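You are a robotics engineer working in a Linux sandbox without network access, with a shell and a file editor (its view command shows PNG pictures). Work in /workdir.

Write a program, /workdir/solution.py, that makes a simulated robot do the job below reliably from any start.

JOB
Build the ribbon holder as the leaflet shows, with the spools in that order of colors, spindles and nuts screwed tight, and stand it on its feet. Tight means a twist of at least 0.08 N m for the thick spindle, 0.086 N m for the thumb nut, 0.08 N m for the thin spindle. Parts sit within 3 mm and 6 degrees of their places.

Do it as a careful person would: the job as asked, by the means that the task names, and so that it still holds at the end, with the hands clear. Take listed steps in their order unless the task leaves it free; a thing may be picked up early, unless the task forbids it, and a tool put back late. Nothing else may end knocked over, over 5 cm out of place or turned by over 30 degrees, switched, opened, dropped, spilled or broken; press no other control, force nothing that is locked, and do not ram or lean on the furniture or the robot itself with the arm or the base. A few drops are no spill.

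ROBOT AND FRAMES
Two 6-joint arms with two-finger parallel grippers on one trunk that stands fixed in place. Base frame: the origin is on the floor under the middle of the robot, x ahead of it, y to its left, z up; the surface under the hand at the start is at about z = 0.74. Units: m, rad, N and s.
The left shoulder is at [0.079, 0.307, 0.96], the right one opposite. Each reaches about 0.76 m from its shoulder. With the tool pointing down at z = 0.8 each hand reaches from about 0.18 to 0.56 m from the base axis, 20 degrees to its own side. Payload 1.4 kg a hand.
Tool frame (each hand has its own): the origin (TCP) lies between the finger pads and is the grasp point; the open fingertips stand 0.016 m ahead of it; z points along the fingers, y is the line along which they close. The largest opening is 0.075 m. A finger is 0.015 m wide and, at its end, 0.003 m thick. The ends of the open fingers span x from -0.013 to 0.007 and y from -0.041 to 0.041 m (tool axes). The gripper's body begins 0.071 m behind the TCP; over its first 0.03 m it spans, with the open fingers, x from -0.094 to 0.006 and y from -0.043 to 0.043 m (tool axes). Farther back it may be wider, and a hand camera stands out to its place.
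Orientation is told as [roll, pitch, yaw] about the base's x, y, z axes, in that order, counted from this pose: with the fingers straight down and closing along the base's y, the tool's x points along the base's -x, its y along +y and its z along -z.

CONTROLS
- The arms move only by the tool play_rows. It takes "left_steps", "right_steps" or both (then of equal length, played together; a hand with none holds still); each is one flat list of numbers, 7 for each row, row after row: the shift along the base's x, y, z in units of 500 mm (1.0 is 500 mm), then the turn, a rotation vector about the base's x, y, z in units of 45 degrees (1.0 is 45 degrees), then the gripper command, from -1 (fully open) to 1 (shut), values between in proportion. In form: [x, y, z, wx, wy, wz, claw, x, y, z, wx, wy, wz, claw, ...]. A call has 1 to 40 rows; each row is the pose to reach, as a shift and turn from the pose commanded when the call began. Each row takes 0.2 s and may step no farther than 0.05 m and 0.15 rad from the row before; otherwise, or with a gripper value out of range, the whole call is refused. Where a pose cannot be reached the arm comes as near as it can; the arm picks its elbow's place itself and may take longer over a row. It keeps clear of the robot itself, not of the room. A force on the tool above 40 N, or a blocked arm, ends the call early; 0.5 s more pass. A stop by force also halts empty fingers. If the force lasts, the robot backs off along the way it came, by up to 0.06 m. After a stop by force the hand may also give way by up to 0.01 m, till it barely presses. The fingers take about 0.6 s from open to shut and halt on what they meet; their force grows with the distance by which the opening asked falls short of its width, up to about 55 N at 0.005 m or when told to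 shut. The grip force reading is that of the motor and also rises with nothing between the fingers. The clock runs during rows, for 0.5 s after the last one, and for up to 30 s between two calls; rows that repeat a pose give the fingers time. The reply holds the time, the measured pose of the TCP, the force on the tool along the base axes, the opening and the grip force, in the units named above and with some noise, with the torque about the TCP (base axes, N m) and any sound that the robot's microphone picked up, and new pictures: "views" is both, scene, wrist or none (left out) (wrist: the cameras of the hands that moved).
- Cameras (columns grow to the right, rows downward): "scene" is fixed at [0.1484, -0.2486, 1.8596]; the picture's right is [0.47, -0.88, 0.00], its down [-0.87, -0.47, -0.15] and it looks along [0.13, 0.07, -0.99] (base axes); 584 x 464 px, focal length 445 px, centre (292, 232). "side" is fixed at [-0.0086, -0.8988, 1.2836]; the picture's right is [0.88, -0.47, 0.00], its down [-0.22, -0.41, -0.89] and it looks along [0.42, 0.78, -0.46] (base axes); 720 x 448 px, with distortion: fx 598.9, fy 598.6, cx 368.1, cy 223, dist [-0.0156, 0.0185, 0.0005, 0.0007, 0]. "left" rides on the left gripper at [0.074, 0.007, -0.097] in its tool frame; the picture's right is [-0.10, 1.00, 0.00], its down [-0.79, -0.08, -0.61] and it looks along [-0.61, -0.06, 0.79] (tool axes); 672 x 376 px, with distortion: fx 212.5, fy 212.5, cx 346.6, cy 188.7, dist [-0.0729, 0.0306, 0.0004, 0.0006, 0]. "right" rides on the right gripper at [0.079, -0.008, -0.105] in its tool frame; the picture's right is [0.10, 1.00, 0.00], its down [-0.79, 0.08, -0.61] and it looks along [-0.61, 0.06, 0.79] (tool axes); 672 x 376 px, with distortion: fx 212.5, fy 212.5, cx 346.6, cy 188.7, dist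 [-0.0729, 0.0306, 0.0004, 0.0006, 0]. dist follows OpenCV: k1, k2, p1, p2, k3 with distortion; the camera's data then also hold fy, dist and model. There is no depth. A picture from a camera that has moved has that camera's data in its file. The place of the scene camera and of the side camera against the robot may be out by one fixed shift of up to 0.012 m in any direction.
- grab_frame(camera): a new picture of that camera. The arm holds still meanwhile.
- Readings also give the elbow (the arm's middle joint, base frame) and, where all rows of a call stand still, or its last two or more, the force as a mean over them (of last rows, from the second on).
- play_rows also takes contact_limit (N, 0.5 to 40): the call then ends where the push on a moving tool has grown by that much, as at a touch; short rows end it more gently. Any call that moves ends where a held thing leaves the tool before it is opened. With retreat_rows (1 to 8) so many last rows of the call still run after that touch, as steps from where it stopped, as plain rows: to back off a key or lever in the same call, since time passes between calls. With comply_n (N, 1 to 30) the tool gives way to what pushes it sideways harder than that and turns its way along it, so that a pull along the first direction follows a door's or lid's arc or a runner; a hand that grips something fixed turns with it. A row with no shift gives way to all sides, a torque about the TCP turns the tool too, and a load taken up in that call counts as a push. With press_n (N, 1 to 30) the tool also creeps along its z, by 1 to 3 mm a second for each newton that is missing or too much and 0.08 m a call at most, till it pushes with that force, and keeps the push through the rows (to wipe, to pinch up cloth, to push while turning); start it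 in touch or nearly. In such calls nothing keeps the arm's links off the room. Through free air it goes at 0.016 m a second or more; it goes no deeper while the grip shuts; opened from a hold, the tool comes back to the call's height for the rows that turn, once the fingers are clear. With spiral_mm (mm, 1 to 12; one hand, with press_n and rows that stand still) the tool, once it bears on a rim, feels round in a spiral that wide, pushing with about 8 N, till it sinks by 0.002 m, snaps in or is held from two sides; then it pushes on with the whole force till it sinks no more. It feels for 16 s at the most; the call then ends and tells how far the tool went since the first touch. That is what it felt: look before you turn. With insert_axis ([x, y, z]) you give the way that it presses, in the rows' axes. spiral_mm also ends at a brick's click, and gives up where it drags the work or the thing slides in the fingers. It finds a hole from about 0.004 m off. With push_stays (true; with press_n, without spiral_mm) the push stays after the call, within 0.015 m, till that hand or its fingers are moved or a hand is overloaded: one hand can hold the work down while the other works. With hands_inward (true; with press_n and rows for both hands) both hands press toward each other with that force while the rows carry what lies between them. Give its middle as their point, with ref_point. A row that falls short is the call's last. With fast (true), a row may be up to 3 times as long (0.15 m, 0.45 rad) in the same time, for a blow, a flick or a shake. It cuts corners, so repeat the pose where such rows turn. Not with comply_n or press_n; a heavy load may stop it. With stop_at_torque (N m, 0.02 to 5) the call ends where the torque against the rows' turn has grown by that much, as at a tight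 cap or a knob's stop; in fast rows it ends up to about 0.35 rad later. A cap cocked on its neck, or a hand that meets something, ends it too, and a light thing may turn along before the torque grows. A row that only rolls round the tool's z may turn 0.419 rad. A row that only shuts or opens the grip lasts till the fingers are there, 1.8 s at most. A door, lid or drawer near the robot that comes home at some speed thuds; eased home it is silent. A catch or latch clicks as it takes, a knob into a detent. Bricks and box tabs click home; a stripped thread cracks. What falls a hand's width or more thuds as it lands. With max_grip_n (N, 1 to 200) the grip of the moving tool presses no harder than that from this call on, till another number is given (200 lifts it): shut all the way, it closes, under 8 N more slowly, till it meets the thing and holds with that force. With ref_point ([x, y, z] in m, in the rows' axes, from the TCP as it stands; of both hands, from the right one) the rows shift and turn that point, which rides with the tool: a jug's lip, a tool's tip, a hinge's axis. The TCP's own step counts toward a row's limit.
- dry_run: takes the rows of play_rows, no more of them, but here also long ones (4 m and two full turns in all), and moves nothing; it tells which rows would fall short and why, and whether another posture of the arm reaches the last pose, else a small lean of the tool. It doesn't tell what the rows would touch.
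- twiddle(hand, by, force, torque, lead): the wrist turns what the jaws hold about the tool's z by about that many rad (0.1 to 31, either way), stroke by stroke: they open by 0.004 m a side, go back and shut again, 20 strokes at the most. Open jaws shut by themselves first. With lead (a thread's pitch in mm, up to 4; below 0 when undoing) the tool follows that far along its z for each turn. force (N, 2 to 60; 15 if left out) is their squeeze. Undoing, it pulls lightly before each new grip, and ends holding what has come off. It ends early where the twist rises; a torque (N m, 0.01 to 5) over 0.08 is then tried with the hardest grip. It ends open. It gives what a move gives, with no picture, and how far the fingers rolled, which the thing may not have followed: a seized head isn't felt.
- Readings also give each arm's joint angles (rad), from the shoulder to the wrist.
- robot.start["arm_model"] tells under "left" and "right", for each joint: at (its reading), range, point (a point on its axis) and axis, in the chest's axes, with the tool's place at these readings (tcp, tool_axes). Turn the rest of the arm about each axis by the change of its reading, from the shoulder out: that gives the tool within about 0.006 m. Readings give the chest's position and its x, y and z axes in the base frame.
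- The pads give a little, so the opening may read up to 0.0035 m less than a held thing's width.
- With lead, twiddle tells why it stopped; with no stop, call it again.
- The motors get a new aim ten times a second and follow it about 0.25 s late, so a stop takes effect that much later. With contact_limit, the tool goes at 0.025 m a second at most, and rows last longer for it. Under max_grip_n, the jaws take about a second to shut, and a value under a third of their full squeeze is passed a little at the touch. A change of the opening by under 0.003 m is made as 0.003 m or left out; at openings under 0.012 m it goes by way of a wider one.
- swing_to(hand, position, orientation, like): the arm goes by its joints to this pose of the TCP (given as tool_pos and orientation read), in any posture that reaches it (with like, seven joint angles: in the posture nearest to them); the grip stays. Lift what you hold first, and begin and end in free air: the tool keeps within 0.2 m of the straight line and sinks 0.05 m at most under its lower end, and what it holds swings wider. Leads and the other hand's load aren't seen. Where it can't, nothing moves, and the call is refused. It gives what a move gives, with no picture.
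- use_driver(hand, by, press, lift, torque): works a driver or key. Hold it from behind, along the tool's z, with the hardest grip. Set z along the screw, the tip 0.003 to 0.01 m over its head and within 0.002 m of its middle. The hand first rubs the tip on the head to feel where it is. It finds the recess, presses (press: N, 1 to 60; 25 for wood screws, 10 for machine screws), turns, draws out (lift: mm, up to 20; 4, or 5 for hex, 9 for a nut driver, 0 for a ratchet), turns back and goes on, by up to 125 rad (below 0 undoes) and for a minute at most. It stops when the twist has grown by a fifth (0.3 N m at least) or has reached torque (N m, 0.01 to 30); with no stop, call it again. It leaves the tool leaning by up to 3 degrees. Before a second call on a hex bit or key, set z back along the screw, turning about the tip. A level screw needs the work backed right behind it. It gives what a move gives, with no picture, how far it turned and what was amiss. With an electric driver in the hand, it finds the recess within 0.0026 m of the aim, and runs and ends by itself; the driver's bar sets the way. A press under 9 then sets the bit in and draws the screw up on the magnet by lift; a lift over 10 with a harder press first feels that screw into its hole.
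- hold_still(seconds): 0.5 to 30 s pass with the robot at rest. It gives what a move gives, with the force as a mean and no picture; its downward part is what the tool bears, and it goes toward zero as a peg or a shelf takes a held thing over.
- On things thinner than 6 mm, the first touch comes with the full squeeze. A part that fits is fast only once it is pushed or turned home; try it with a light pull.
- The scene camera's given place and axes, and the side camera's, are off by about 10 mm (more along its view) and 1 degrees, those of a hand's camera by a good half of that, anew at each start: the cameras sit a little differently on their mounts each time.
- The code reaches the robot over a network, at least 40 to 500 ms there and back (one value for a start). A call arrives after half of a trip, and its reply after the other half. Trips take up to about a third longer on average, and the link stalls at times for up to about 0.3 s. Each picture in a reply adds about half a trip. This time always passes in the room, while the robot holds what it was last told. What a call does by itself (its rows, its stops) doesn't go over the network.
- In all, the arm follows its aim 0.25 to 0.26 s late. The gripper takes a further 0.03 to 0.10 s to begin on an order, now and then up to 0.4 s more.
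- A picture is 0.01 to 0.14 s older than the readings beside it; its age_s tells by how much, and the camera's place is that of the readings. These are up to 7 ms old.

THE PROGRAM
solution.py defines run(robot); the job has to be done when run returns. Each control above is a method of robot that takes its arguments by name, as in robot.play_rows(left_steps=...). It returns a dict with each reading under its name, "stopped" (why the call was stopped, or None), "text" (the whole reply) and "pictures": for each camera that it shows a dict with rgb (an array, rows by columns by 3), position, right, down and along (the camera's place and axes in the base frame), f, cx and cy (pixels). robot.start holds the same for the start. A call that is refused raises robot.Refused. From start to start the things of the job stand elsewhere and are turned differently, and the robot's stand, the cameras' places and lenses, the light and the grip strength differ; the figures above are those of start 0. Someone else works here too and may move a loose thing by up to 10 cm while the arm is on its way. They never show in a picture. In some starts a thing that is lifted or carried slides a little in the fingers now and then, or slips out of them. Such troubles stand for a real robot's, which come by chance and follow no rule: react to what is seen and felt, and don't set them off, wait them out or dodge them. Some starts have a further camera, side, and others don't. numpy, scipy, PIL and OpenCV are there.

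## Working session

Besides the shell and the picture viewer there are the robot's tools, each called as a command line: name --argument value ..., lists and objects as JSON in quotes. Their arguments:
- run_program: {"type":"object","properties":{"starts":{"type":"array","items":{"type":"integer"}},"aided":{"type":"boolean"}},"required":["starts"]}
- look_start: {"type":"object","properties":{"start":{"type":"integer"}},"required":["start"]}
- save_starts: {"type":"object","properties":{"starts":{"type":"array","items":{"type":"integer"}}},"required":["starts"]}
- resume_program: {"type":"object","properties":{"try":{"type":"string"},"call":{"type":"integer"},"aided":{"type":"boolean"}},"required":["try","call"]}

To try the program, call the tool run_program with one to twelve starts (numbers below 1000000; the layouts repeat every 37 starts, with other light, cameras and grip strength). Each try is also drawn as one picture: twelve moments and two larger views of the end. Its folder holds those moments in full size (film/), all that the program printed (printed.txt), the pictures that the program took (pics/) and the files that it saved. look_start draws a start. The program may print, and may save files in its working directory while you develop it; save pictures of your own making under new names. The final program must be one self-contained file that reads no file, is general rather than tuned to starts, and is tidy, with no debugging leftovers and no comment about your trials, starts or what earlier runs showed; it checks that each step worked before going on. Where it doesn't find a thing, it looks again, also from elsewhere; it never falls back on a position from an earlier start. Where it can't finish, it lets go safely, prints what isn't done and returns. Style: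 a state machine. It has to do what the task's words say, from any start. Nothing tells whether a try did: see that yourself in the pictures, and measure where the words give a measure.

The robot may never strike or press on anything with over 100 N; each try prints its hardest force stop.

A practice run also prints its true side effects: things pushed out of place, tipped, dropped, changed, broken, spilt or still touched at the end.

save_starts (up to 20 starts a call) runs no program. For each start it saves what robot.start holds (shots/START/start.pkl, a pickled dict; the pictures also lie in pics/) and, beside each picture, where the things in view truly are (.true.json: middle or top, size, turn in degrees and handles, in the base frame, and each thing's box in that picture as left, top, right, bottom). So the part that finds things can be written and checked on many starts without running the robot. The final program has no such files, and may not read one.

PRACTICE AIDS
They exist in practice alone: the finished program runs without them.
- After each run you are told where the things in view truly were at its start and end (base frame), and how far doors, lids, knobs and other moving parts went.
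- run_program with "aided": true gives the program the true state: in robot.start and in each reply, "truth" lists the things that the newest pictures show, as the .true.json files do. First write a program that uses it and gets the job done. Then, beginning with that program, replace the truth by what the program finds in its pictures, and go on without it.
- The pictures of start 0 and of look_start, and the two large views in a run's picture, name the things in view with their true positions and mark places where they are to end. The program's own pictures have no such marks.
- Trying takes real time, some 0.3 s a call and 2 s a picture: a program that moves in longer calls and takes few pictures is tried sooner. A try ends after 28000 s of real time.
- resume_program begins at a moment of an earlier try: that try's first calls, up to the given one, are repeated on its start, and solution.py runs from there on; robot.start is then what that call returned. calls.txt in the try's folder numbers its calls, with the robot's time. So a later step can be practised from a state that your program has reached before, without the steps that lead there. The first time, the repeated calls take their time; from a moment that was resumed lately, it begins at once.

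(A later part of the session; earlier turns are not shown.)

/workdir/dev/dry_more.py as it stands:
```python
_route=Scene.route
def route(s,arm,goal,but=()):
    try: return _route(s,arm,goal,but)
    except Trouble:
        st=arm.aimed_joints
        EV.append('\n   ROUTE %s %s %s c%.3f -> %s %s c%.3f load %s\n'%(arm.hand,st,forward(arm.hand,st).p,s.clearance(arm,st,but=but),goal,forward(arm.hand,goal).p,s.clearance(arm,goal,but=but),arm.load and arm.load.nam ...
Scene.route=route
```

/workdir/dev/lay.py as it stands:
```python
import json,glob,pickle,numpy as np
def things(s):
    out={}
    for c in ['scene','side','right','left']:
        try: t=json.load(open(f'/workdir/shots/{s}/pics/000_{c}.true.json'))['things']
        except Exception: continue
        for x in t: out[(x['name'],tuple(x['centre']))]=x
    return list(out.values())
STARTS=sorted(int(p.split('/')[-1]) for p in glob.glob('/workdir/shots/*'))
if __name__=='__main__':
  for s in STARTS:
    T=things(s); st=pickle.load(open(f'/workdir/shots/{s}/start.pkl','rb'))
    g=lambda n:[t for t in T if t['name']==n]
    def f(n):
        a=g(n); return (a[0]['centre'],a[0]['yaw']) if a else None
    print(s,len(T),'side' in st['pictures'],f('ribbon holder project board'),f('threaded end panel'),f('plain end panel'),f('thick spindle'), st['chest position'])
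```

```bash
cd /workdir; cat src/p7_survey.py; cat dev/off.py; cat dev/t2.py
```

```text
# ---------------------------------------------------------------------------
# Finding things
# ---------------------------------------------------------------------------

# Postures of the right arm, high over the table, from which to look first.
LOOKOUTS = np.array([
    (-0.75, 0.1, 1.8, 1.4, 0.1, -0.7), (-0.35, 0.45, 1.35, 1.45, 0.0, -1.2),
    (-0.1, -0.25, 2.0, 1.4, 0.0, 0.0), (0.15, 0.55, 1.2, 1.45, 0.15, 1.4),
    (0.45, 0.0, 1.85, 1.4, -0.15, 0.2), (0.6, 0.5, 1.15, 1.45, 0.0, -0.9),
    (0.95, 0.3, 1.5, 1.4, 0.0, 0.2)])
MIRROR = {"right": np.ones(6), "left": np.array([-1, 1, 1, 1, -1, -1])}
# How far a pose may be off, in three shifts and three turns.
LYING = (0.01, 0.01, 0.001, 0.005, 0.005, 0.1)
LYING_NEAR = (0.01, 0.01, 0.002, 0.015, 0.015, 0.1)
STANDING = (0.01, 0.01, 0.0004, 0.02, 0.02, 0.0)
IN_SLOT = (0.01, 0.01, 0.002, 0.01, 0.05, 0.05)
IN_HAND = (0.002, 0.001, 0.002, 0.015, 0.03, 0.02)
PANEL_MARKS = {"panel 1": (-0.035, -0.07, 0), "panel 2": (-0.035, 0.07, 0), "panel 3": (0.035, 0, 0)}
# The plain panel in its rack, in the board's frame.
RACKED = Pose((0.011, -0.3, 0.045), [(0, 0, 1), (0, -1, 0), (1, 0, 0)])


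def nearest_views(views, thing, pose, count):
    """The views that show most of a thing, from closest by."""
    def worth(view):
        return len(view.outline(thing, pose)[0]) / np.linalg.norm(view.camera.p - pose.p)
    return sorted(views, key=worth)[-count:]


def pin_down(thing, views, start, reach, spread, others=(), yaws=(0.0,)):
    """A thing's pose within some reach of a guess, and the share of its edges met."""
    starts = [start.turned(about(2, yaw)) for yaw in yaws]
    pose, _ = search(thing, views, starts, grid(max(0.0015, reach / 20), reach, reach), others)
    pose, met, count = fit(thing, views, pose, spread, others)
    return pose, met * min(1.0, count / 24)


def find_flat_panel(panel, views):
    warmth = warmth_map(views, [BOARD + PANEL]).clip(0, 0.6)
    best = (0.0, None)
    for guess, _ in itertools.islice(footprints(
            warmth, panel.solids, -PANEL / 2, np.radians(np.arange(0, 360, 6))), 3):
        guess = guess.shifted((BOARD + PANEL) * UP)
        near = nearest_views(views, panel, guess, 3)
        for half_turn in (0, math.pi):
            pose, met = pin_down(panel, near, guess.turned(about(2, half_turn)), 0.012, LYING)
            best = max(best, (met, pose), key=lambda pair: pair[0])
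    return best[1] if best[0] > 0.4 else None


def racked_things(board):
    """The parts that stand in the racks, for some pose of the board."""
    return [make_panel("plain panel", board @ RACKED)] + [
        make_rod(name, board @ Pose((RACK_X, y, RACK_TOP))) for name, y in RACK_Y.items()]


def racks_shown(views, board):
    """How well some pictures bear out the parts in the racks, for some pose of the board."""
    things, shares = racked_things(board), []
    for thing in things:
        pose, met = pin_down(thing, nearest_views(views, thing, thing.pose, 3), thing.pose, 0.008,
                             STANDING if thing.name in RACK_Y else IN_SLOT, set(things) - {thing})
        shares.append(met - 20 * span(pose.p - thing.pose.p))
    return np.mean(shares)


def find_board(views, panel):
    """The pose of the board under the panel, from its edges and from the wood in its racks."""
    warmth = warmth_map(views, BOARD + np.array([0.04, 0.06, 0.08])).clip(0, 0.4)
    stock = [Solid(thing.pose(solid.corners)) for thing in racked_things(Pose()) for solid in thing.solids]
    guesses = [Pose(panel.pose.p * (1, 1, 0), about(2, panel.pose.yaw))]
    guesses += [guess for guess, _ in footprints(warmth, stock, 0.06, np.radians(np.arange(-15, 16, 3)))
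                if (np.abs(guess.inverse()(panel.pose.p)[:2]) < BOARD_HALF).all()]
    board, best = Thing("board", make_board(None).solids), (0.0, None)
    for guess in guesses[:9]:
        starts = [guess.shifted(BOARD * UP).turned(about(2, yaw), guess((-0.06, -0.3, 0)))
                  for yaw in np.radians(np.arange(-4, 4.1, 1))]
        pose, _ = search(board, views, starts, grid(0.004, 0.024, 0.024))
        pose, met, _ = fit(board, views, pose, LYING, reaches=(5, 3, 2, 1.5))
        best = max(best, (min(met + 0.2, racks_shown(views, pose)), pose), key=lambda pair: pair[0])
        if best[0] > 0.55:
            break
    return best[1] if best[0] > 0.4 else None


def find_nuts(views, scene):
    """Poses of what looks like a thumb nut and is nothing else that is known."""
    known = [thing for thing in scene.standing() if thing.name not in NUTS]
    warmth = warmth_map(views, [BOARD + 0.011], known).clip(0.5, 1.3)
    found = []
    for pose, contrast in footprints(warmth, [Cylinder(0.012, -1e-3, 1e-3)], 0, [0.0], 0.009):
        pose = pose.shifted((BOARD + NUT_HEIGHT) * UP)
        on_table = (np.abs(scene.board.pose.inverse()(pose.p)[:2]) < BOARD_HALF + (0.04, 0.1)).all()
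        apart = all(solid.distance(thing.pose.inverse()(pose.p - 0.008 * UP)) > 0.008
                    for thing in known for solid in thing.solids)
        if contrast > 0.2 and on_table and apart:
            found.append(pose)
    return found


def mark_spools(view):
    view.marks.update({name: view.camera.inverse() @ pose
                       for name, pose in spot_spools(view).items()})


def mark_panel(view, panel, others):
    """Notes where a picture has the threaded panel, if it shows it well."""
    if np.linalg.norm(view.camera.p - panel.pose.p) > 0.45:
        return
    pose, _ = search(panel, [view], [panel.pose], grid(0.002, 0.02, 0.02), others)
    pose, met, count = fit(panel, [view], pose, (0.01,) * 3 + (0.03,) * 3, others)
    if met > 0.7 and count > 110:
        view.marks.update({name: view.camera.inverse() @ pose @ Pose(point)
                           for name, point in PANEL_MARKS.items()})


def postures_facing(arm, points, count=12000):
    """Many postures over the table that show some of the points.

    Returns them, the camera's places, and its distances to the points it shows.
    """
    low, high = (-1.0, 0.0, 0.7, -0.7, -0.5, -1.9), (1.2, 1.2, 1.9, 0.25, 0.5, 1.9)
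    postures = np.random.default_rng(0).uniform(low, high, (count, 6)) * MIRROR[arm.hand]
    postures[:, 3] += math.pi - postures[:, 1] - postures[:, 2]
    (*_, tcps), axes = chain(arm.hand, postures + joint_errors(arm.errors, postures))
    local = arm.mount.inverse()(np.einsum("nji,nmj->nmi", axes, points - tcps[:, None]))
    x, y, z = np.moveaxis(local, -1, 0)
    shown = (np.abs(x) < 1.2 * z) & (-0.7 * z < y) & (y < 0.4 * np.abs(x) - 0.2 * z)
    kept = shown.any(1) & (np.abs(postures[:, 3]) < HIGHEST_JOINTS[3] - 0.02)
    distances = np.where(shown, np.linalg.norm(local, axis=2), np.inf)
    return postures[kept], (tcps + axes @ arm.mount.p)[kept], distances[kept]


def varied_postures(scene, arm, landmarks, count, used):
    """Postures, as unlike each other and those used as may be, that show landmarks from near by."""
    choices = []
    for joints, _, distances in itertools.islice(zip(*postures_facing(arm, landmarks)), 1500):
        if (np.isfinite(distances).sum() >= 3 and 0.82 < arm.true_pose(joints).p[2] < 0.96
                and scene.clearance(arm, joints) > 0.04):
            choices.append((joints, np.linalg.norm(1 / np.maximum(distances, 0.22))))
    chosen = []
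    while choices and len(chosen) < count:
        chosen.append(max(choices, key=lambda choice: choice[1] * min(
            [2.0] + [np.linalg.norm((choice[0] - joints) * (1.5, 2, 2, 2, 2, 0.6))
                     for joints in used + chosen]))[0])
    return sorted(chosen, key=lambda joints: joints[5])
import os; os.environ['OPENBLAS_NUM_THREADS']='1'
import glob,pickle,time,sys
for f in sorted(glob.glob('/workdir/src/p*.py')): exec(compile(open(f).read(),f,'exec'))
_h=open("/workdir/dev/harness.py").read();exec(_h[:_h.index("def state(job")])
from montage import montage
def readlog(path):
    f=open(path if path.endswith('pkl') else f'/workdir/runs/{path}/log.pkl','rb');L=[]
    while True:
        try: L.append(pickle.load(f))
        except (EOFError,pickle.UnpicklingError): return L
def base_of(run):
    l=open(f'/workdir/runs/{run}/notes.txt').readline().split()
    return (int(l[2]) if len(l)>2 else int(os.path.basename(l[1])[:4]),l[1]) if l and l[0]=='RESUMED' else (0,None)
_LOGS={}
def at(run,call,after=False):
    """job of the checkpoint before (or after) a call, and that call's view"""
    if run not in _LOGS: _LOGS.clear();_LOGS[run]=readlog(run)
    L=_LOGS[run];base,src=base_of(run);cks=([src] if src else [])+sorted(glob.glob(f'/workdir/runs/{run}/ck/*.pkl'))
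    num=lambda c:int(os.path.basename(c)[:4]);before=[c for c in cks if num(c)<call]
    job=rebuild(pickle.load(open([c for c in cks if num(c)>=call][0] if after or not before else before[-1],'rb')))
    for n,k,r in L[:call-base+1]:
        if 'left_tool_pos' in r: job.link.reply=r
    V=[View(a,r['pictures'][a.hand]) for a in job.arms if a.hand in(r.get('pictures') or {})]
    for v in V: v.truth=r.get('truth')
    return job,(V[-1] if V else None)
def draw(view,items,zoom=2,others=(),crop=None):
    im=cv2.resize((255*(view.rgb[...,::-1]/255.)**0.75).astype(np.uint8),None,fx=zoom,fy=zoom,interpolation=cv2.INTER_CUBIC);U=[]
    for th,pose in items:
        pts,n,s=view.outline(th,pose,[o for o in others if o is not th])
        if not len(pts): continue
        px=view.project(pts);off,st=view.edge_offsets(px,n,s,1.5)
        for u,o,w in zip(px,off,st):
            U.append(u);c=(0,255,0) if abs(o)<0.8 and w>4.9 else (255,120,0) if w<=4.9 else (0,0,255)
            cv2.circle(im,tuple(np.round(((u+0.5)*zoom-0.5)*16).astype(int)),16,c,-1,cv2.LINE_AA,4)
    if crop and U:
        c=((np.min(U,0)+np.max(U,0))/2*zoom).astype(int);im=np.pad(im,((crop,crop),(crop,crop),(0,0)))[c[1]+crop//2:c[1]+crop//2+crop,c[0]+crop//2:c[0]+crop//2+crop]
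    return im
def plot(series,w=430,h=330):
    im=np.full((h,w,3),255,np.uint8);X=np.concatenate([s[0] for s in series]);Y=np.concatenate([s[1] for s in series])
    f=lambda x,y:(int(30+(x-X.min())/np.ptp(X)*(w-40)),int(h-15-(y-Y.min())/np.ptp(Y)*(h-35)))
    for (x,y),c in zip(series,[(255,0,0),(0,0,255),(150,150,150),(0,160,0)]):
        P=[f(a,b) for a,b in zip(x,y)]
        for a,b in zip(P,P[1:]): cv2.line(im,a,b,c,1);cv2.circle(im,b,2,c,-1)
    cv2.putText(im,'x %.1f..%.1f y %.1f..%.1f'%(X.min(),X.max(),Y.min(),Y.max()),(40,14),0,0.45,(0,0,0),1);return im
from off import *
import off
for run in sys.argv[1:]:
    L=readlog(run); cks=sorted(glob.glob(f'/workdir/runs/{run}/ck/*'))
    T=[t for t in L[0][2]['truth'] if 'threaded' in t['name']][0]
    for ck in cks[:2]:
        d=pickle.load(open(ck,'rb'));job=rebuild(d);views=[]
        for n,k,r in L[1:d['n']+1]:
            if 'left_tool_pos' in r: job.link.reply=r
            for a in job.arms:
                if a.hand in (r.get('pictures') or {}): views.append(View(a,r['pictures'][a.hand]))
        panel=job.holder;t0=time.time()
        warmth = warmth_map(views, BOARD + np.array([0.04, 0.06, 0.08])).clip(0, 0.4)
        stock = [solid for name, y in RACK_Y.items() for solid in rod_solids(name, (RACK_X, y))]
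        stock.append(Solid(RACKED(make_panel("plain panel").solids[0].corners)))
        board = Thing("board", make_board(None).solids);out=[]
        G=[g for g,_ in footprints(warmth, stock, 0.06, np.radians(np.arange(-15, 16, 3))) if (np.abs(g.inverse()(panel.pose.p)[:2]) < BOARD_HALF).all()]
        for guess in G[:4]:
            starts = [guess.shifted(BOARD * UP).turned(about(2, yaw), guess((-0.06, -0.3, 0))) for yaw in np.radians(np.arange(-4, 4.1, 1))]
            pose, s = search(board, views, starts, grid(0.004, 0.016, 0.024))
            pose, met, n = fit(board, views, pose, LYING, reaches=(5, 3, 2, 1.5))
            th=[make_panel("plain panel", pose @ RACKED)]+[make_rod(name, pose @ Pose((RACK_X, y, RACK_TOP))) for name, y in RACK_Y.items()]
            ms=[]
            for t in th:
                p,m=pin_down(t,nearest_views(views,t,t.pose,3),t.pose,0.008,STANDING if t.name in RACK_Y else IN_SLOT,[o for o in th if o is not t]);ms.append('%.2f(%d)'%(m,1000*span(p.p-t.pose.p)))
            out.append('%s %.2f %s'%(np.round(pose.inverse()(panel.pose.p)[:2]*1000).astype(int),met,' '.join(ms)))
        print(run,len(views),' | '.join(out),flush=True)
    L=None
```

```bash
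cd /workdir; cat src/p9_job.py
```

```text
# ---------------------------------------------------------------------------
# The job
# ---------------------------------------------------------------------------

STACKS = {"thin": ("pink", "orange", "teal", "blue", "purple"), "thick": ("red", "yellow", "green")}
ORDER = ("thick", "thin", "rail", *STACKS["thin"], *STACKS["thick"], "plain panel", *NUTS)
# Where each part ends, in the frame of the threaded panel.
SEATS = {name: Pose((*HOLE[name], 0)) for name in HOLE}
SEATS.update({name: Pose((*HOLE[spindle], count * SPOOLS[name][1][4]))
              for spindle, names in STACKS.items() for count, name in enumerate(names, 1)})
SEATS["plain panel"] = Pose((0, 0, BODY + PANEL))
NUT_SPINDLE = dict(zip(NUTS, STACKS))
SEATS.update({name: Pose((*HOLE[NUT_SPINDLE[name]], BODY + PANEL + NUT_HEIGHT)) for name in NUTS})
# The length of thread that each screwed part has to go down.
THREADS = {"thick": 0.01, "thin": 0.01, **dict.fromkeys(NUTS, STUD - PANEL)}
# The state that puts each part on.
MOUNTING = {"rail": "push_in", "plain panel": "lay_on", **dict.fromkeys(SPOOLS, "slip_on"),
            **dict.fromkeys(THREADS, "start_thread")}
# So many troubles are put up with at one step of the leaflet.
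PATIENCE = 10
# The tool's pose on a panel that it grips by its rounded edge.
SIDE_GRIP = Pose((0.036, -0.003, -PANEL / 2), [(0, 0, -1), (-1, 0, 0), (0, 1, 0)])
# The plain panel is the same either way up.
FLIPS = (Pose(), Pose((0, 0, -PANEL), about(0, math.pi)))


class Job:
    """The state machine. Each state does a step, checks it and names the next."""

    def __init__(self, robot):
        self.link = Link(robot)
        self.left, self.right = self.arms = [Arm(self.link, hand) for hand in ("left", "right")]
        self.scene = Scene(self.arms)
        self.eyes = Eyes(self.scene)
        self.hands = Hands(self.scene, self.eyes)
        self.things = self.scene.things
        self.views, self.landmarks = [], None
        self.to_do = list(ORDER)
        self.tight, self.threading, self.stands = set(), False, False
        self.troubles = collections.Counter()
        self.state, self.failed = "survey", None

    @property
    def holder(self):
        return self.things[HOLDER]

    @property
    def part(self):
        return self.things[self.to_do[0]]

    @property
    def seat(self):
        return self.holder.pose @ SEATS[self.part.name]

    @property
    def setbacks(self):
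        """How many troubles there have been at the present step of the leaflet."""
        return self.troubles[len(self.to_do)]

    def take_views(self, arm, postures):
        for joints in postures:
            self.views.append(self.scene.view_from(arm, joints))
            mark_spools(self.views[-1])
        self.scene.park(arm)

    def take_stock(self):
        """Calibrates the arms and lists the things that the pictures so far show."""
        poses, _ = calibrate(self.arms, self.views)
        panel = make_panel(HOLDER)
        panel.pose = find_flat_panel(panel, self.views)
        if panel.pose is None:
            raise Trouble("the threaded panel is not to be seen")
        for view in self.views:
            mark_panel(view, panel, self.scene.standing(self.things.get(panel.name)))
        poses, _ = calibrate(self.arms, self.views)
        near = nearest_views(self.views, panel, panel.pose, 4)
        panel.pose, _ = pin_down(panel, near, panel.pose, 0.02, LYING)
        board = find_board(self.views, panel)
        if board is None:
            raise Trouble("the board and its racks are not to be seen")
        self.scene.board = make_board(board)
        things = [panel, *racked_things(board)]
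        things += [make_spool(name, SPOOLS[name][1], poses[name]) for name in SPOOLS if name in poses]
        self.things.clear()
        self.things.update({thing.name: thing for thing in things})
        for name, pose in zip(NUTS, find_nuts(self.views, self.scene)):
            self.things[name] = make_nut(name, pose)
        self.landmarks = np.array([pose.p for pose in poses.values()])

    def survey(self):
        """Looks over the table from high up with both arms; a repeat looks from elsewhere."""
        aside = self.setbacks % 3 * np.array([0.08, 0, 0, 0, 0, 0.25])
        for arm in self.arms:
            self.scene.park(arm)
            arm.shake([arm.aimed_joints])
        for arm in self.arms:
            self.take_views(arm, (LOOKOUTS + aside) * MIRROR[arm.hand])
        self.take_stock()
        return "look_closer"

    def look_closer(self):
        """Looks from near by in many postures, which pins the calibration down, until all parts are found."""
        for arm in self.arms:
            used = [view.joints for view in self.views if view.arm is arm][len(LOOKOUTS):]
            self.take_views(arm, varied_postures(self.scene, arm, self.landmarks, 9, used))
        self.take_stock()
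        missing = [name for name in ORDER if name not in self.things]
        if missing:
            self.landmarks = self.scene.board.pose(grid(0.15, *BOARD_HALF))
            raise Trouble("not to be seen: " + ", ".join(missing))
        return "place_holder"

    def unfit_from_above(self, pose):
        """How badly a pose of the holder suits work on its spindles with the hand upright."""
        radii = np.linalg.norm((pose(HOLES) - ROOT["right"])[:, :2], axis=1)
        racked = [thing.pose.p[:2] for thing in self.scene.standing() if thing.name in RACK_Y]
        if (span(pose(SEATS[self.part.name].p) - ROOT["right"]) > 0.448
                or (racked and cdist(pose(HOLES)[:, :2], racked).min() < 0.07)):
            return math.inf
        return 6 * max(0.0, radii.max() - 0.38, 0.28 - radii.min())

    def unfit_from_side(self, pose):
        """How badly a pose of the holder suits work with the hand level."""
        tool = pose @ SEATS["plain panel"] @ SIDE_GRIP
        if joint_room(inverse("right", tool)) < 0:
            return math.inf
        room = min(joint_room(self.right.solve(tool.backed(back))) for back in (0, 0.04))
        handle = min(map(span, pose(HOLES) - ROOT["right"]))
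        beyond = 2 * max(0.0, handle - 0.5) + 8 * max(0.0, handle - 0.535)
        if self.to_do:
            beyond += 1.5 * max(0.0, span(pose.p - ROOT["left"]) - 0.52)
        return 3 * max(0.0, 0.15 - room) + beyond if room > 0.04 else math.inf

    def place_holder(self):
        """Brings the holder to where the right arm can do the next step on it."""
        if self.to_do and self.part.name != "plain panel":
            turns = (0.0, -0.3, 0.3, -0.6, 0.6) if self.holder.handles else (0.0,)
            self.hands.arrange(self.unfit_from_above, turns)
            return "take_part" if self.holder.handles else "gather"
        turns = wrap(np.radians(np.arange(-130, -29, 8)) - self.holder.pose.yaw)
        self.hands.arrange(self.unfit_from_side, (0.0, *turns))
        return "take_panel" if self.to_do else "stand_up"

    def gather(self):
        """Brings in the loose parts that are awkward to get at, while the holder is still low."""
        for thing in self.scene.standing():
            if thing.name in LOOSE and not any(grasp_for(self.scene, arm, thing, FORWARD_LEAN[:4]) for arm in self.arms):
                self.hands.relocate(thing)
        return "take_part"

    def take_part(self):
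        name = self.part.name
        self.hands.fetch(self.part, SMALL_LEAN if name in SPOOLS else (0.0,))
        return MOUNTING[name]

    def start_thread(self):
        """Sets a spindle or nut on its thread and turns it once; a nut then can't fall off."""
        arm, name, thread = self.right, self.part.name, THREADS[self.part.name]
        home = self.hands.line_up(
            SEATS[name], lambda seat: orbit(arm, seat, arm.held, -ROLL, ROLL, 1.0)[0], thread + 0.014)
        up = self.holder.pose.axis
        touch = self.hands.feel_rim(home.shifted(thread * up), 0.008)
        if name == "thick":
            # Its thread begins right at the tip, so there is no drop to be felt.
            spot = self.hands.set_on(touch, 0.007)
        else:
            spot = self.hands.feel_in(touch, 0.007, 0.002)
        found, self.threading = self.seat.shifted(spot), True
        self.hands.stroke(found.shifted(thread * up), 0.016)
        if name not in NUTS:
            return "try_thread"
        self.hands.ease(found, views="wrist")
        if self.eyes.locate(self.holder, arm.look()) and span((arm.pose @ arm.held).p - self.seat.p) > 0.007:
            self.threading = False
            raise Trouble(f"the {name} is beside its stud")
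        return "tighten"

    def reach_thread(self):
        """Takes hold again of a spindle or nut that stands on its thread, and turns it once."""
        arm, part, held = self.right, self.part, in_fingers(self.part.tips)
        self.scene.make_way(arm)
        arm.set_opening(part.width + 2 * FINGER_ROOM)
        pose = orbit(arm, part.pose, held, -ROLL, ROLL, 1.0)[0]
        self.scene.travel(arm, pose.backed(0.055))
        self.hands.take(arm, part, pose, held, 0.055)
        self.threading = True
        self.hands.stroke(part.pose, 0.016, stop_at_torque=0.09)
        return "try_thread"

    def try_thread(self):
        """Pulls lightly at the part: if its thread has taken, the holder comes along."""
        arm, name, start = self.right, self.part.name, self.right.pose
        sunk, self.threading = np.linalg.norm((start @ arm.held).p - self.seat.p) < 0.009, False
        for _ in range(2):
            self.hands.hoist(arm, 0.007)
            view = arm.look()
            lift = self.eyes.lift_of_holder(self.holder, SEATS[name], view, arm.pose.p[2] - start.p[2])
            if sunk and not self.eyes.locate(self.holder, view) if lift is None else lift > 0.004:
                break
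        else:
            raise Trouble(f"the thread of the {name} didn't take")
        arm.slide(start.shifted(-0.002 * UP), 0.01, fading=3, free=False, views="wrist")
        drift = (arm.pose @ arm.held).p - self.seat.p
        self.holder.pose = self.holder.pose.shifted(drift * (1, 1, 0))
        self.eyes.locate(self.holder, arm.look())
        return "tighten"

    def tighten(self):
        """Screws the part down until the twist stops a fresh stroke at once.

        Pressed on the board as it is, the holder only turns along at a far
        greater twist than is asked for, so that too shows the part tight.
        """
        arm, part, seat = self.right, self.part, self.seat
        arm.load, arm.held, part.pose = None, in_fingers(part.tips), seat
        stopped = self.threading = False
        for _ in range(32):
            home, yaw = stopped, self.holder.pose.yaw
            self.hands.regrip(part, seat)
            stopped = self.hands.stroke(seat, PRESS, stop_at_torque=0.15 if home else 0.09)
            self.hands.ease(seat, views="wrist")
            self.eyes.locate(self.holder, arm.look())
            if span(self.seat.p - seat.p) > 0.003:
                part.pose = seat = self.seat
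            turned_along = wrap(yaw - self.holder.pose.yaw) > 0.35
            if turned_along or (home and stopped and arm.joints[5] < 0.6 - ROLL):
                self.tight.add(part.name)
                arm.set_opening(part.width + 2 * FINGER_ROOM)
                self.hands.withdraw(arm)
                return "check_part"
        raise Trouble(f"the {part.name} doesn't get tight")

    def stance_over(self, seat, rise):
        arm = self.right
        stance = best_stance(
            self.scene, arm, seat, [arm.held], min(WIDEST, arm.load.width + 0.012),
            lambda pose: [pose.shifted(part * rise * UP) for part in (0, 0.5, 1)], [arm.load])
        if stance is None:
            raise Trouble(f"the hand has no room to put the {arm.load.name} in")
        return stance.pose

    def push_in(self):
        """Puts the rail's dowel into its hole."""
        arm, dowel = self.right, ROD_FOOT["rail"][1]
        home = self.hands.line_up(SEATS["rail"], lambda seat: self.stance_over(seat, 0.05), dowel + 0.014)
        up = self.holder.pose.axis
        self.hands.feel_in(self.hands.feel_rim(home.shifted(dowel * up), 0.011), 0.01, 0.004)
        arm.slide(home.shifted(-0.02 * up), fading=3, free=False)
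        arm.relax()
        arm.let_go(0.006)
        self.hands.withdraw(arm, 0.05, up)
        return "check_part"

    def slip_on(self):
        """Slips a spool over its spindle, down to its place or as far as the hand can follow."""
        arm, spool = self.right, self.part
        x, y, level = SEATS[spool.name].p
        lowest = max(level + 0.001, BODY + STUD - 0.074 - spool.tips)
        rise = BODY + STUD + spool.height + 0.016 - lowest
        goal = self.hands.line_up(Pose((x, y, lowest)), lambda seat: self.stance_over(seat, rise), rise)
        up = self.holder.pose.axis
        self.hands.feel_in(goal.shifted((BODY + spool.height - lowest) * up), 0.012, 0.005)
        arm.slide(goal, 0.007, fading=4, free=False)
        if (arm.pose.p - goal.p) @ up > 0.008:
            raise Trouble(f"the {spool.name} spool stuck on its spindle")
        arm.let_go(0.006)
        spool.pose = self.seat
        self.hands.withdraw(arm, BODY + STUD - lowest - spool.tips + 0.01, up)
        return "check_part"

    def take_panel(self):
        """Takes the plain panel out of its rack, by its rounded edge."""
        arm, panel = self.right, self.part
        self.eyes.find(panel)
        self.scene.make_way(arm)
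        grasp = max((panel.pose @ flip @ SIDE_GRIP for flip in FLIPS), key=lambda pose: joint_room(
            np.array([arm.solve(pose), arm.solve(pose.backed(0.04))])))
        arm.set_opening(PANEL + 2 * FINGER_ROOM)
        self.scene.travel(arm, grasp.backed(0.04))
        self.hands.take(arm, panel, grasp, SIDE_GRIP.inverse(), 0.04)
        self.hands.withdraw(arm, 0.035)
        return "lay_on"

    def lay_on(self):
        """Lowers the plain panel over the studs, guided by the left hand's camera."""
        arm = self.right
        over = arm.solve(self.seat.shifted((STUD + 0.025) * UP) @ arm.held.inverse())
        self.scene.travel(arm, max((over + (swing, 0, 0, 0, 0, 0) for swing in (-0.38, 0.38)),
                                   key=lambda joints: min(0.03, self.scene.clearance(arm, joints))))
        view, studs = self.eyes.sight_studs(self.left, self.holder, 2 * self.setbacks)
        up = studs.axis
        self.scene.travel(arm, studs.shifted((PANEL + 0.025) * up) @ arm.held.inverse())
        for height in (0.018, 0.009):
            arm.slide(studs.shifted((PANEL + height) * up) @ arm.held.inverse(), 0.01)
            arm.held = arm.pose.inverse() @ self.eyes.watch(arm, self.left.look())
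        goal = self.hands.find_studs(studs, view.camera.p)
        arm.slide(goal.shifted(-(STUD + 0.015) * up) @ arm.held.inverse(), 0.004, fading=5, free=False)
        if (self.eyes.watch(arm, self.left.look()).p - self.seat.p) @ up > 0.006:
            raise Trouble("the plain panel doesn't go down")
        arm.relax()
        arm.let_go(0.005)
        self.hands.withdraw(arm, 0.04)
        return "check_part"

    def stand_up(self):
        """Takes the holder by its upper panel and stands it on the panels' straight edges."""
        arm, holder = self.right, self.holder
        grip = SEATS["plain panel"] @ SIDE_GRIP
        self.scene.make_way(arm)
        holder.width = PANEL
        arm.set_opening(PANEL + 2 * FINGER_ROOM)
        view = self.scene.view_from(arm, (holder.pose @ grip).backed(0.04))
        if not self.eyes.refine(holder, view) and self.failed != "stand_up":
            raise Trouble("the holder is not to be seen from the side")
        self.hands.take(arm, holder, holder.pose @ grip, grip.inverse(), 0.04)
        pose = plan_standing(self.scene, arm)
        self.hands.hoist(arm, 0.015)
        arm.lose_aim()
        self.scene.travel(arm, pose.shifted(0.025 * UP))
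        arm.slide(pose.shifted(-0.012 * UP), 0.004, fading=5, free=False)
        arm.let_go(FINGER_ROOM)
        holder.pose = pose @ arm.held
        self.hands.withdraw(arm)
        return "inspect"

    def check_part(self):
        """Sees that the part sits at its place, and counts it to the holder."""
        part, seat = self.part, SEATS[self.part.name]
        gap = self.eyes.height_over(part, self.holder, seat)
        if gap is None:
            self.complain(f"the {part.name} is not at its place")
            return "place_holder"
        if gap > 0.007 or part.name in THREADS.keys() - self.tight:
            self.complain(f"the {part.name} is not home")
            self.tight.discard(part.name)
            part.pose = self.seat.shifted(gap * UP)
            return "reach_thread" if part.name in THREADS else "place_holder"
        mount(self.holder, self.things.pop(self.to_do.pop(0)), seat)
        return "place_holder"

    def inspect(self):
        """Sees that the holder stands on its feet."""
        holder, pose = self.holder, self.holder.pose
        attitudes = [Pose(pose.p, about(2, bearing(pose.R[:, 1]) - math.pi / 2) @ axes)
                     for axes in (ON_FEET.R, np.eye(3))]
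        for arm, goal in self.eyes.outlooks(holder):
            view = self.eyes.look_from(arm, goal)
            for holder.pose, state in zip(attitudes, ("finish", "place_holder")):
                if self.eyes.locate(holder, view):
                    return state
            holder.pose = pose
        raise Trouble("the holder is not to be seen standing")

    def finish(self):
        self.stands = True
        for arm in self.arms:
            self.scene.park(arm)
        return "done"

    def recover(self):
        """Brings the arms to rest after a trouble, and picks the step to go on with."""
        for arm in self.arms:
            self.hands.come_to_rest(arm)
        mounting = self.failed in ("start_thread", "reach_thread", "try_thread", "tighten",
                                   "push_in", "slip_on", "lay_on", "check_part")
        if mounting and self.right.load:
            if self.threading:
                return "try_thread"
            self.scene.park(self.left)
            self.hands.lift_clear()
            afresh = self.hands.holds_askew() or self.setbacks % 3 == 0
            if not (afresh and self.part.name in LOOSE):
                return MOUNTING[self.part.name]
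            self.hands.put_aside(self.right)
            return "place_holder"
        self.threading = False
        for arm in self.arms:
            self.hands.free(arm)
        if self.failed in ("survey", "look_closer", "inspect", "finish"):
            return self.failed
        return "check_part" if mounting else "inspect" if self.failed == "stand_up" else "place_holder"

    def give_up(self):
        """Lets go safely and tells what isn't done."""
        for arm in self.arms:
            for skill in (self.hands.come_to_rest, self.hands.free, self.scene.park):
                try:
                    skill(arm)
                except Trouble as trouble:
                    print(f"While clearing the {arm.hand} hand: {trouble}.")
        if self.to_do:
            print("Not mounted:", ", ".join(self.to_do) + ".")
        if not self.stands:
            print("The holder has not been stood on its feet.")
        return "done"

    def complain(self, trouble):
        print(f"{self.state}: {trouble}.")
        self.troubles[len(self.to_do)] += 1

    def step(self):
        """Runs one state. Trouble leads to recovery, too much of it at one step to giving up."""
        if self.setbacks > PATIENCE:
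            self.state = "give_up"
        try:
            self.state = getattr(self, self.state)()
        except Trouble as trouble:
            self.complain(trouble)
            if self.state != "recover":
                self.failed, self.state = self.state, "recover"


def mount(holder, part, seat):
    """Adds a part to the holder's shape, and notes by what the holder can now be carried."""
    x, y, top = seat.p
    if part.name in HOLE:
        holder.solids += rod_solids(part.name, (x, y))
    elif part.name == "plain panel":
        holder.solids.append(Plate(panel_outline(), BODY, top))
        holder.marks = np.vstack([holder.marks, part.marks + (0, 0, top, 0, 0, 0, 0)])
    elif part.name in NUTS:
        holder.solids.append(nut_head(top, (x, y)))
    else:
        holder.plain_solids.append(Cylinder(part.width / 2 - 0.001, top - part.height, top - 0.002, (x, y)))
    if part.name in STACKS:
        holder.handles[part.name] = BODY, 0.006
    elif part.name == "plain panel":
        holder.handles = dict.fromkeys(STACKS, (top, 0.006))
    elif part.name in NUTS:
        holder.handles[NUT_SPINDLE[part.name]] = top + part.tips - 0.003, part.width


def run(robot):
    job = Job(robot)
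    while job.state != "done":
        job.step()
```

```bash
cd /workdir; cat dev/harness.py; cat dev/dry.py | head -120
```

```text
# ---- dev harness ----
import pickle as _pk, time as _time, os as _os, sys as _sys, traceback as _tb, glob as _glob
np.set_printoptions(suppress=True, linewidth=220, precision=4)
class Recorder:
    def __init__(s, robot):
        s._r = robot; s.start = robot.start; s.Refused = robot.Refused; s.n = 0
        s._f = open('log.pkl', 'wb'); s._dump('start', {}, robot.start); s.last_truth = robot.start.get('truth')
    def _dump(s, name, k, r):
        _pk.dump((name, k, r), s._f); s._f.flush()
    def __getattr__(s, name):
        if name.startswith('_'): raise AttributeError(name)
        def f(**k):
            s.n += 1
            try: r = getattr(s._r, name)(**k)
            except s.Refused as e:
                s._dump(name, k, {'refused': str(e)}); raise
            s._dump(name, k, r); s.last_truth = r.get('truth') or s.last_truth
            e = extra(r) if name != 'dry_run' else None
            if e and _J: log('   [%d] SAYS' % _J[0].callno(), e)
            return r
        return f
_LOGF = []; _J = []
def log(*a):
    if not _LOGF: _LOGF.append(open('notes.txt', 'w'))
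    print(*a, file=_LOGF[0], flush=True)
def mm(v): return np.round(np.asarray(v) * 1000, 1)
def deg(v): return np.round(np.degrees(v), 1)
def extra(r):
    keys = ('time_s', 'left', 'right_', 'chest', 'right joints')
    return [l[:200] for l in r['text'].split('\n') if l and not l.startswith(keys) and not any(w in l for w in _DULL)]
_DULL = ('rows played', 'Picture', 'picture')
Job.callno = lambda s: getattr(s, '_base', 0) + s.link.robot.n
def _key(r): return '%07.1f_%.3f_%.3f' % (r['time_s'], r['right_tool_pos'][0], r['left_tool_pos'][1])
def _P(p): return None if p is None else (p.p, p.R)
def snapshot(job):
    return dict(n=job.callno(), state=job.state, to_do=list(job.to_do), more={k: getattr(job, k) for k in ('tight', 'failed', 'threading')}, reply={k: v for k, v in job.link.reply.items() if k != 'pictures'},
        board=_P(job.scene.board.pose), things={n: _P(t.pose) for n, t in job.things.items()},
        arms=[dict(errors=a.errors, mount=_P(a.mount), given=_P(a.given_mount), aim=_P(a.aim), known=a.aim_known, claw=a.claw, load=a.load and a.load.name, held=_P(a.held), origin=_P(a.origin)) for a in job.arms])
def checkpoint(job, tag=''):
    _os.makedirs('ck', exist_ok=True); d = snapshot(job)
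    _pk.dump(d, open('ck/%04d_%s_%s.pkl' % (d['n'], job.state, _key(d['reply'])), 'wb'))
    log('=== call', d['n'], 'time', d['reply']['time_s'], 'cpu %.0f' % _time.process_time(), 'NEXT', job.state, job.to_do[:1])
def make_part(n):
    return make_spool(n, SPOOLS[n][1]) if n in SPOOLS else make_nut(n) if n in NUTS else make_rod(n) if n in HOLE else make_panel(n)
class _Stub:
    def __init__(s, r): s.start = dict(r, pictures={h: dict(right=(1,0,0), down=(0,1,0), along=(0,0,1), position=(0,0,0)) for h in ('left', 'right')})
def rebuild(d):
    Q = lambda x: None if x is None else Pose(*x)
    job = Job(_Stub(d['reply'])); job._base = d['n']; job.state = d['state']; job.to_do = list(d['to_do'])
    job.scene.board = make_board(Q(d['board'])); job.__dict__.update(d.get('more', {}))
    for n, p in d['things'].items(): job.things[n] = make_part(n); job.things[n].pose = Q(p)
    for n in ORDER:
        if n not in job.to_do: mount(job.holder, make_part(n), SEATS[n])
    for a, e in zip(job.arms, d['arms']):
        a.errors, a.mount, a.given_mount, a.aim, a.aim_known, a.claw, a.held = e['errors'], Q(e['mount']), Q(e['given']), Q(e['aim']), e['known'], e['claw'], Q(e['held'])
        a.origin = Q(e.get('origin'))
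        a.load = job.things[e['load']] if e['load'] else None
    return job
def restore(robot):
    if robot.start.get('time_s') == 0: job = Job(robot)
    else:
        found = sorted(_glob.glob('/workdir/runs/*/ck/*_%s.pkl' % _key(robot.start)))
        path, n = (found[-1], None) if found else open('/workdir/dev/resume.txt').read().split()
        job = rebuild(_pk.load(open(path, 'rb'))); job.link.robot = robot; job.link.reply = robot.start
        if n:
            job._base = int(n)
            for a in job.arms: a.lose_aim(); a.claw = 1.0 if a.reading('grasp_force') > 8 else 1 - 2 * min(a.opening, WIDEST) / WIDEST
        log('RESUMED', path, job._base)
    _J[:] = [job]; return job
def truths(job, names=None):
    out = []
    for t in job.link.robot.last_truth or []:
        if not names or any(n in t['name'] for n in names): out.append('%s %s y%s t%s' % (t['name'][:9], np.round(np.array(t['centre']) * 1000).astype(int), t['yaw'], t.get('tilt')))
    return ' | '.join(out)
def pstr(p): return '%s yaw %.1f tilt %s' % (mm(p.p), deg(p.yaw), deg(turn_vector(turn_between(UP * np.sign(p.axis[2] + 1e-9), p.axis)))[:2])
def state(job, arm, tag, names=None):
    r = job.link.reply
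    log('  [%d]' % job.callno(), tag, 't', r['time_s'], pstr(arm.pose), 'roll', deg(arm.joints[5]), 'aim-p', mm(arm.aim.p - read_pose(r, arm.hand).p), 'open', mm(arm.opening), 'F', arm.reading('wrist_force'), 'Mz', arm.reading('moment')[2])
    if names:
        if 'truth' not in r: job.link.robot.grab_frame(camera=arm.hand)
        log('       ', truths(job, names))
def _after(cls, name, fn):
    old = getattr(cls, name)
    def new(s, *a, **k):
        out = old(s, *a, **k); fn(s, out, *a, **k); return out
    setattr(cls, name, new)
def _tn(n): return ['spool'] if n in SPOOLS else ['nut'] if n in NUTS else [n[:5]]
def _near(job, thing):
    T = [t for t in job.link.robot.last_truth or [] if _tn(thing.name)[0] in t['name']]
    if not T: return ''
    t = min(T, key=lambda t: span(np.array(t['centre']) - thing.pose.p)); return 'TRUE %s y%s t%s' % (np.round(np.array(t['centre']) * 1000).astype(int), t['yaw'], t.get('tilt'))
_MET = []
_fit0 = fit
def fit(*a, **k):
    out = _fit0(*a, **k); _MET.append('%.2f/%d' % out[1:]); return out
def _met():
    s = ' '.join(_MET[-3:]); _MET.clear(); return s
_after(Eyes, 'locate', lambda s, o, t, v: log('  [%d] locate' % _J[0].callno(), v.arm.hand[0], t.name, o, pstr(t.pose), '' if t.name in SPOOLS else _met(), _near(_J[0], t)))
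_after(Eyes, 'gauge', lambda s, o, a, v: log('  [%d] gauge' % _J[0].callno(), a.load.name, mm(a.held.p), 'axis', a.held.axis, _met()))
_after(Eyes, 'watch', lambda s, o, a, v: log('  [%d] watch' % _J[0].callno(), pstr(o), 'off', mm(o.p - (a.pose @ a.held).p), _met(), truths(_J[0], ['panel'])))
_after(Eyes, 'height_over', lambda s, o, t, *a: log('  [%d] height' % _J[0].callno(), t.name, None if o is None else mm(o), _met()))
_after(Eyes, 'lift_of_holder', lambda s, o, *r: log('  [%d] lift' % _J[0].callno(), o and mm(o), _met()))
_after(Job, 'complain', lambda s, o, t: log('!!! [%d] TROUBLE' % s.callno(), s.state, s.to_do[:1], t))
_after(Hands, 'sink', lambda s, o, t, d: s.right.load.name == 'plain panel' and log('  [%d] sink' % _J[0].callno(), mm(o), mm(s.right.pose.p - t.p)))
_after(Hands, 'peck', lambda s, o, t, spot, *a: log('  [%d] peck' % _J[0].callno(), mm(spot)[:2], 'sunk', mm(o[0]), 'landed', mm(o[1])[:2], 'drift', mm(s.drift)[:2]))
_after(Eyes, 'sight_studs', lambda s, o, a, h, *k: log('  [%d] studs' % _J[0].callno(), pstr(o[1]), 'vs', mm(o[1].p - h.pose((0, 0, BODY + STUD))), 'eye', mm(o[0].camera.p - o[1].p), _met()))
_after(Eyes, 'refine', lambda s, o, t, v: log('  [%d] refine' % _J[0].callno(), o, pstr(t.pose), _met()))
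_cal0 = calibrate
def calibrate(*a):
    o = _cal0(*a); log('calibrated miss %.2f' % o[1], len(o[0]), [np.round(x.errors[0], 3).tolist() for x in a[0]]); return o
_after(Arm, 'grip', lambda s, o, t, f: state(_J[0], s, 'grip ' + s.hand[0] + ' ' + t.name))
_after(Arm, 'let_go', lambda s, o, r: state(_J[0], s, 'let go'))
_after(Arm, 'settle', lambda s, o, g, *a: log('  [%d] settled' % _J[0].callno(), mm(s.pose.p - g.p), deg(turn_vector(s.pose.R @ g.R.T))))
_after(Hands, 'stroke', lambda s, o, *a, **k: state(_J[0], s.right, 'stroke %s' % o))
_after(Hands, 'ease', lambda s, o, *a, **k: k and log('       ', truths(_J[0], ['thread', _J[0].to_do[0][:4].strip()])))
_after(Hands, 'drag', lambda s, o, a, t, g, *k: log('  [%d] dragged' % _J[0].callno(), t.name, pstr(g), 'guess', pstr(t.pose)))
_after(Hands, 'lead', lambda s, o, a, t, g, *k: log('  [%d] led to' % _J[0].callno(), pstr(g), 'guess', pstr(s.holder.pose)))
def drive(job, until=lambda job: False):
    while job.state != 'done' and not until(job):
        if hasattr(job, 'step'): job.step()
        else: job.state = getattr(job, job.state)()
        if job.scene.board: checkpoint(job)
def run(robot):
    try: experiment(Recorder(robot))
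    except Exception as e:
        log(_tb.format_exc()); print('EXC', repr(e)[:200])
# kinematic dry run of the whole job on the true layouts
import os,sys; os.environ['OPENBLAS_NUM_THREADS']='1'
import types,glob,pickle,time,traceback
for f in sorted(glob.glob('/workdir/src/p*.py')): exec(compile(open(f).read(),f,'exec'))
import lay
np.set_printoptions(suppress=True, linewidth=200, precision=3)
HAND=np.vstack([PALM.corners,FINGER+(0,0.03,0),FINGER*(1,-1,1)-(0,0.03,0)])
class Fake:
    class Refused(Exception): pass
    def __init__(s):
        s.cmd={h:forward(h,RESTING+(0.5*np.sign(ROOT[h][1]),0,0,0,0,0)) for h in ROOT};s.w={h:0.075 for h in ROOT};s.t=0;s.n=0;s.want=0;s.pics=0;s.strokes=0;s.worst=9;s.body=9
        s.start=s.reply();s.start['pictures']={}
        for h in ROOT:
            a=np.array([-0.61,0,0.79]);a/=np.linalg.norm(a);r=np.array([0,1.,0]);c=s.cmd[h]@Pose((0.083,-0.005,-0.1),np.column_stack([r,np.cross(a,r),a]))
            s.start['pictures'][h]=dict(position=c.p,right=c.R[:,0],down=c.R[:,1],along=c.R[:,2])
    def reply(s,stopped=None):
        r=dict(stopped=stopped,text='',time_s=s.t)
        for h,p in s.cmd.items(): r.update({h+'_tool_pos':p.p,h+'_orientation':Rotation.from_matrix(p.R@TOOL_DOWN.T).as_euler('xyz'),h+'_gripper_width':s.w[h],h+'_wrist_force':np.zeros(3),h+'_moment':np.zeros(3)})
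        return r
    def dry_run(s,**k):
        h=list(k)[0].split('_')[0];r=np.reshape(k[h+'_steps'],(-1,7))[-1];b=s.cmd[h];q=Pose(b.p+r[:3]*0.5,turn(r[3:6]*np.pi/4)@b.R);hub=q(-HUB_TO_TCP);cam=q((0.083,0,-0.1));s.n+=1
        return dict(text='last pose' if hub[0]<np.interp(hub[2],(0.97,1.0),(0.228,0.205)) or (cam[0]<0.14 and cam[2]>0.9) else '')
    def play_rows(s,fast=False,**k):
        stopped=None
        for h in ROOT:
            if h+'_steps' in k:
                rows=np.reshape(k[h+'_steps'],(-1,7));b=p=s.cmd[h]
                if len(rows)>40: raise RuntimeError('too many rows %d'%len(rows))
                if 'stop_at_torque' in k:
                    s.strokes+=1
                    if s.strokes>2: rows=rows[:3];stopped='the twist grew'
                for r in rows:
                    q=Pose(b.p+r[:3]*0.5,turn(r[3:6]*np.pi/4)@b.R);m=3 if fast else 1
                    d=np.linalg.norm(q.p-p.p),np.linalg.norm(turn_vector(q.R@p.R.T))
                    if d[0]>0.05*m or d[1]>0.15*m: raise RuntimeError('row too long %s'%(d,))
                    s.worst=min(s.worst,joint_room(inverse(h,q)));p=q
                    if q.p[0]<0.3: s.body=min(s.body,TRUNK.distance(q(HAND)).min())
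                s.cmd[h]=p;s.w[h]=s.want if r[6]>0.99 else (1-r[6])/2*0.075;s.t+=0.2*len(rows)+0.8
        s.n+=1;s.pics+='views' in k
        return s.reply(stopped)
Hands.feel_rim=lambda s,t,d:t
_g=Arm.grip
def grip(s,t,f): s.link.robot.want=t.width;_g(s,t,f)
Arm.grip=grip;Arm.look=lambda s:types.SimpleNamespace(camera=s.pose@s.mount)
Eyes.locate=lambda s,t,v:True;Eyes.gauge=lambda *a:None;Eyes.height_over=lambda s,t,h,*a:s.find(h) and 0.0;Eyes.lift_of_holder=lambda *a:0.01;Eyes.watch=lambda s,a,v:a.pose@a.held;Eyes.refine=lambda *a:True;fit=lambda t,v,p,*a,**k:(p,1,50);mm=lambda v:np.round(np.asarray(v)*1000);log=lambda *a:0;pstr=str
exec(open('/workdir/dev/dry_more.py').read())
EV=[]
def note(cls,name,fn):
    old=getattr(cls,name)
    def new(s,*a,**k): o=old(s,*a,**k);EV.append(fn(s,*a));return o
    setattr(cls,name,new)
note(Hands,'put_aside',lambda s,a,*k:a.hand[0].upper())
note(Hands,'drag',lambda s,a,t,g,*k:'drag-%s(%.2f,%.2f)'%(t.name[:3],*g.p[:2]));note(Hands,'lead',lambda s,a,t,g,*k:a.hand[0]+'-lead(%.2f,%.2f,%d)'%(*g.p[:2],np.degrees(g.yaw)))
def one(st):
    T=lay.things(55 if st==18 else st);g=lambda n:[t for t in T if t['name']==n];b=(g('ribbon holder project board') or [dict(centre=np.array(g('threaded end panel')[0]['centre'])+0.015*heading(np.radians(g('threaded end panel')[0]['yaw']+90)),yaw=g('threaded end panel')[0]['yaw'])])[0];rob=Fake();job=Job(rob);rng=np.random.default_rng(st)
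    for a in job.arms: a.errors=np.zeros((3,6));a.errors[0]=rng.normal(0,0.02,6)
    B=Pose((*b['centre'][:2],BOARD),about(2,np.radians(b['yaw']+90)));job.scene.board=make_board(B)
    th=[make_panel(HOLDER,B@Pose((-0.015,0,PANEL))),make_panel('plain panel',B@RACKED)]+[make_rod(n,B@Pose((RACK_X,y,RACK_TOP))) for n,y in RACK_Y.items()]
    def pose(t,h):
        c=np.array(t['centre']);loc=B.inverse()(c);k=np.argmin(BOARD_HALF-abs(loc[:2]));out=np.eye(3)[k]*np.sign(loc[k])
        R=turn(np.cross(UP,B.R@out)*np.radians(t.get('tilt',0))*SIGN);return Pose(c+R[:,2]*h/2+(XOFF,0,0),R)
    for kind,size in(('broad ribbon spool',BROAD),('narrow ribbon spool',NARROW)):
        names=[n for n in SPOOLS if SPOOLS[n][1] is size];rng.shuffle(names)
        th+=[make_spool(n,size,pose(t,size[4])) for n,t in zip(names,g(kind))]
    th+=[make_nut(n,pose(t,0.016)) for n,t in zip(NUTS,g('thumb nut'))]
    job.things.update({t.name:t for t in th});job.to_do=[n for n in ORDER if n in job.things];job.state='place_holder';EV.clear();t0=time.process_time();err=''
    try:
        while job.state not in('done',STOP):
            if job.state=='take_part': rob.strokes=0
            job.state=getattr(job,job.state)()
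    except Exception as e:
        err='FAIL %s %s %r'%(job.state,job.to_do[:1],e)
        if V: traceback.print_exc()
    print(st,'t %d calls %d pics %d cpu %d room %.2f body %.3f'%(rob.t,rob.n,rob.pics,time.process_time()-t0,rob.worst,rob.body),''.join(e if len(e)==1 else ' '+e+' ' for e in EV),err,flush=True)
    return job
SIGN=float(os.environ.get('SIGN',1));XOFF=float(os.environ.get('XOFF',0));STOP=os.environ.get('STOP','');V=len(sys.argv)==2
if __name__=='__main__':
    for st in [int(a) for a in sys.argv[1:]] or lay.STARTS: one(st)
```

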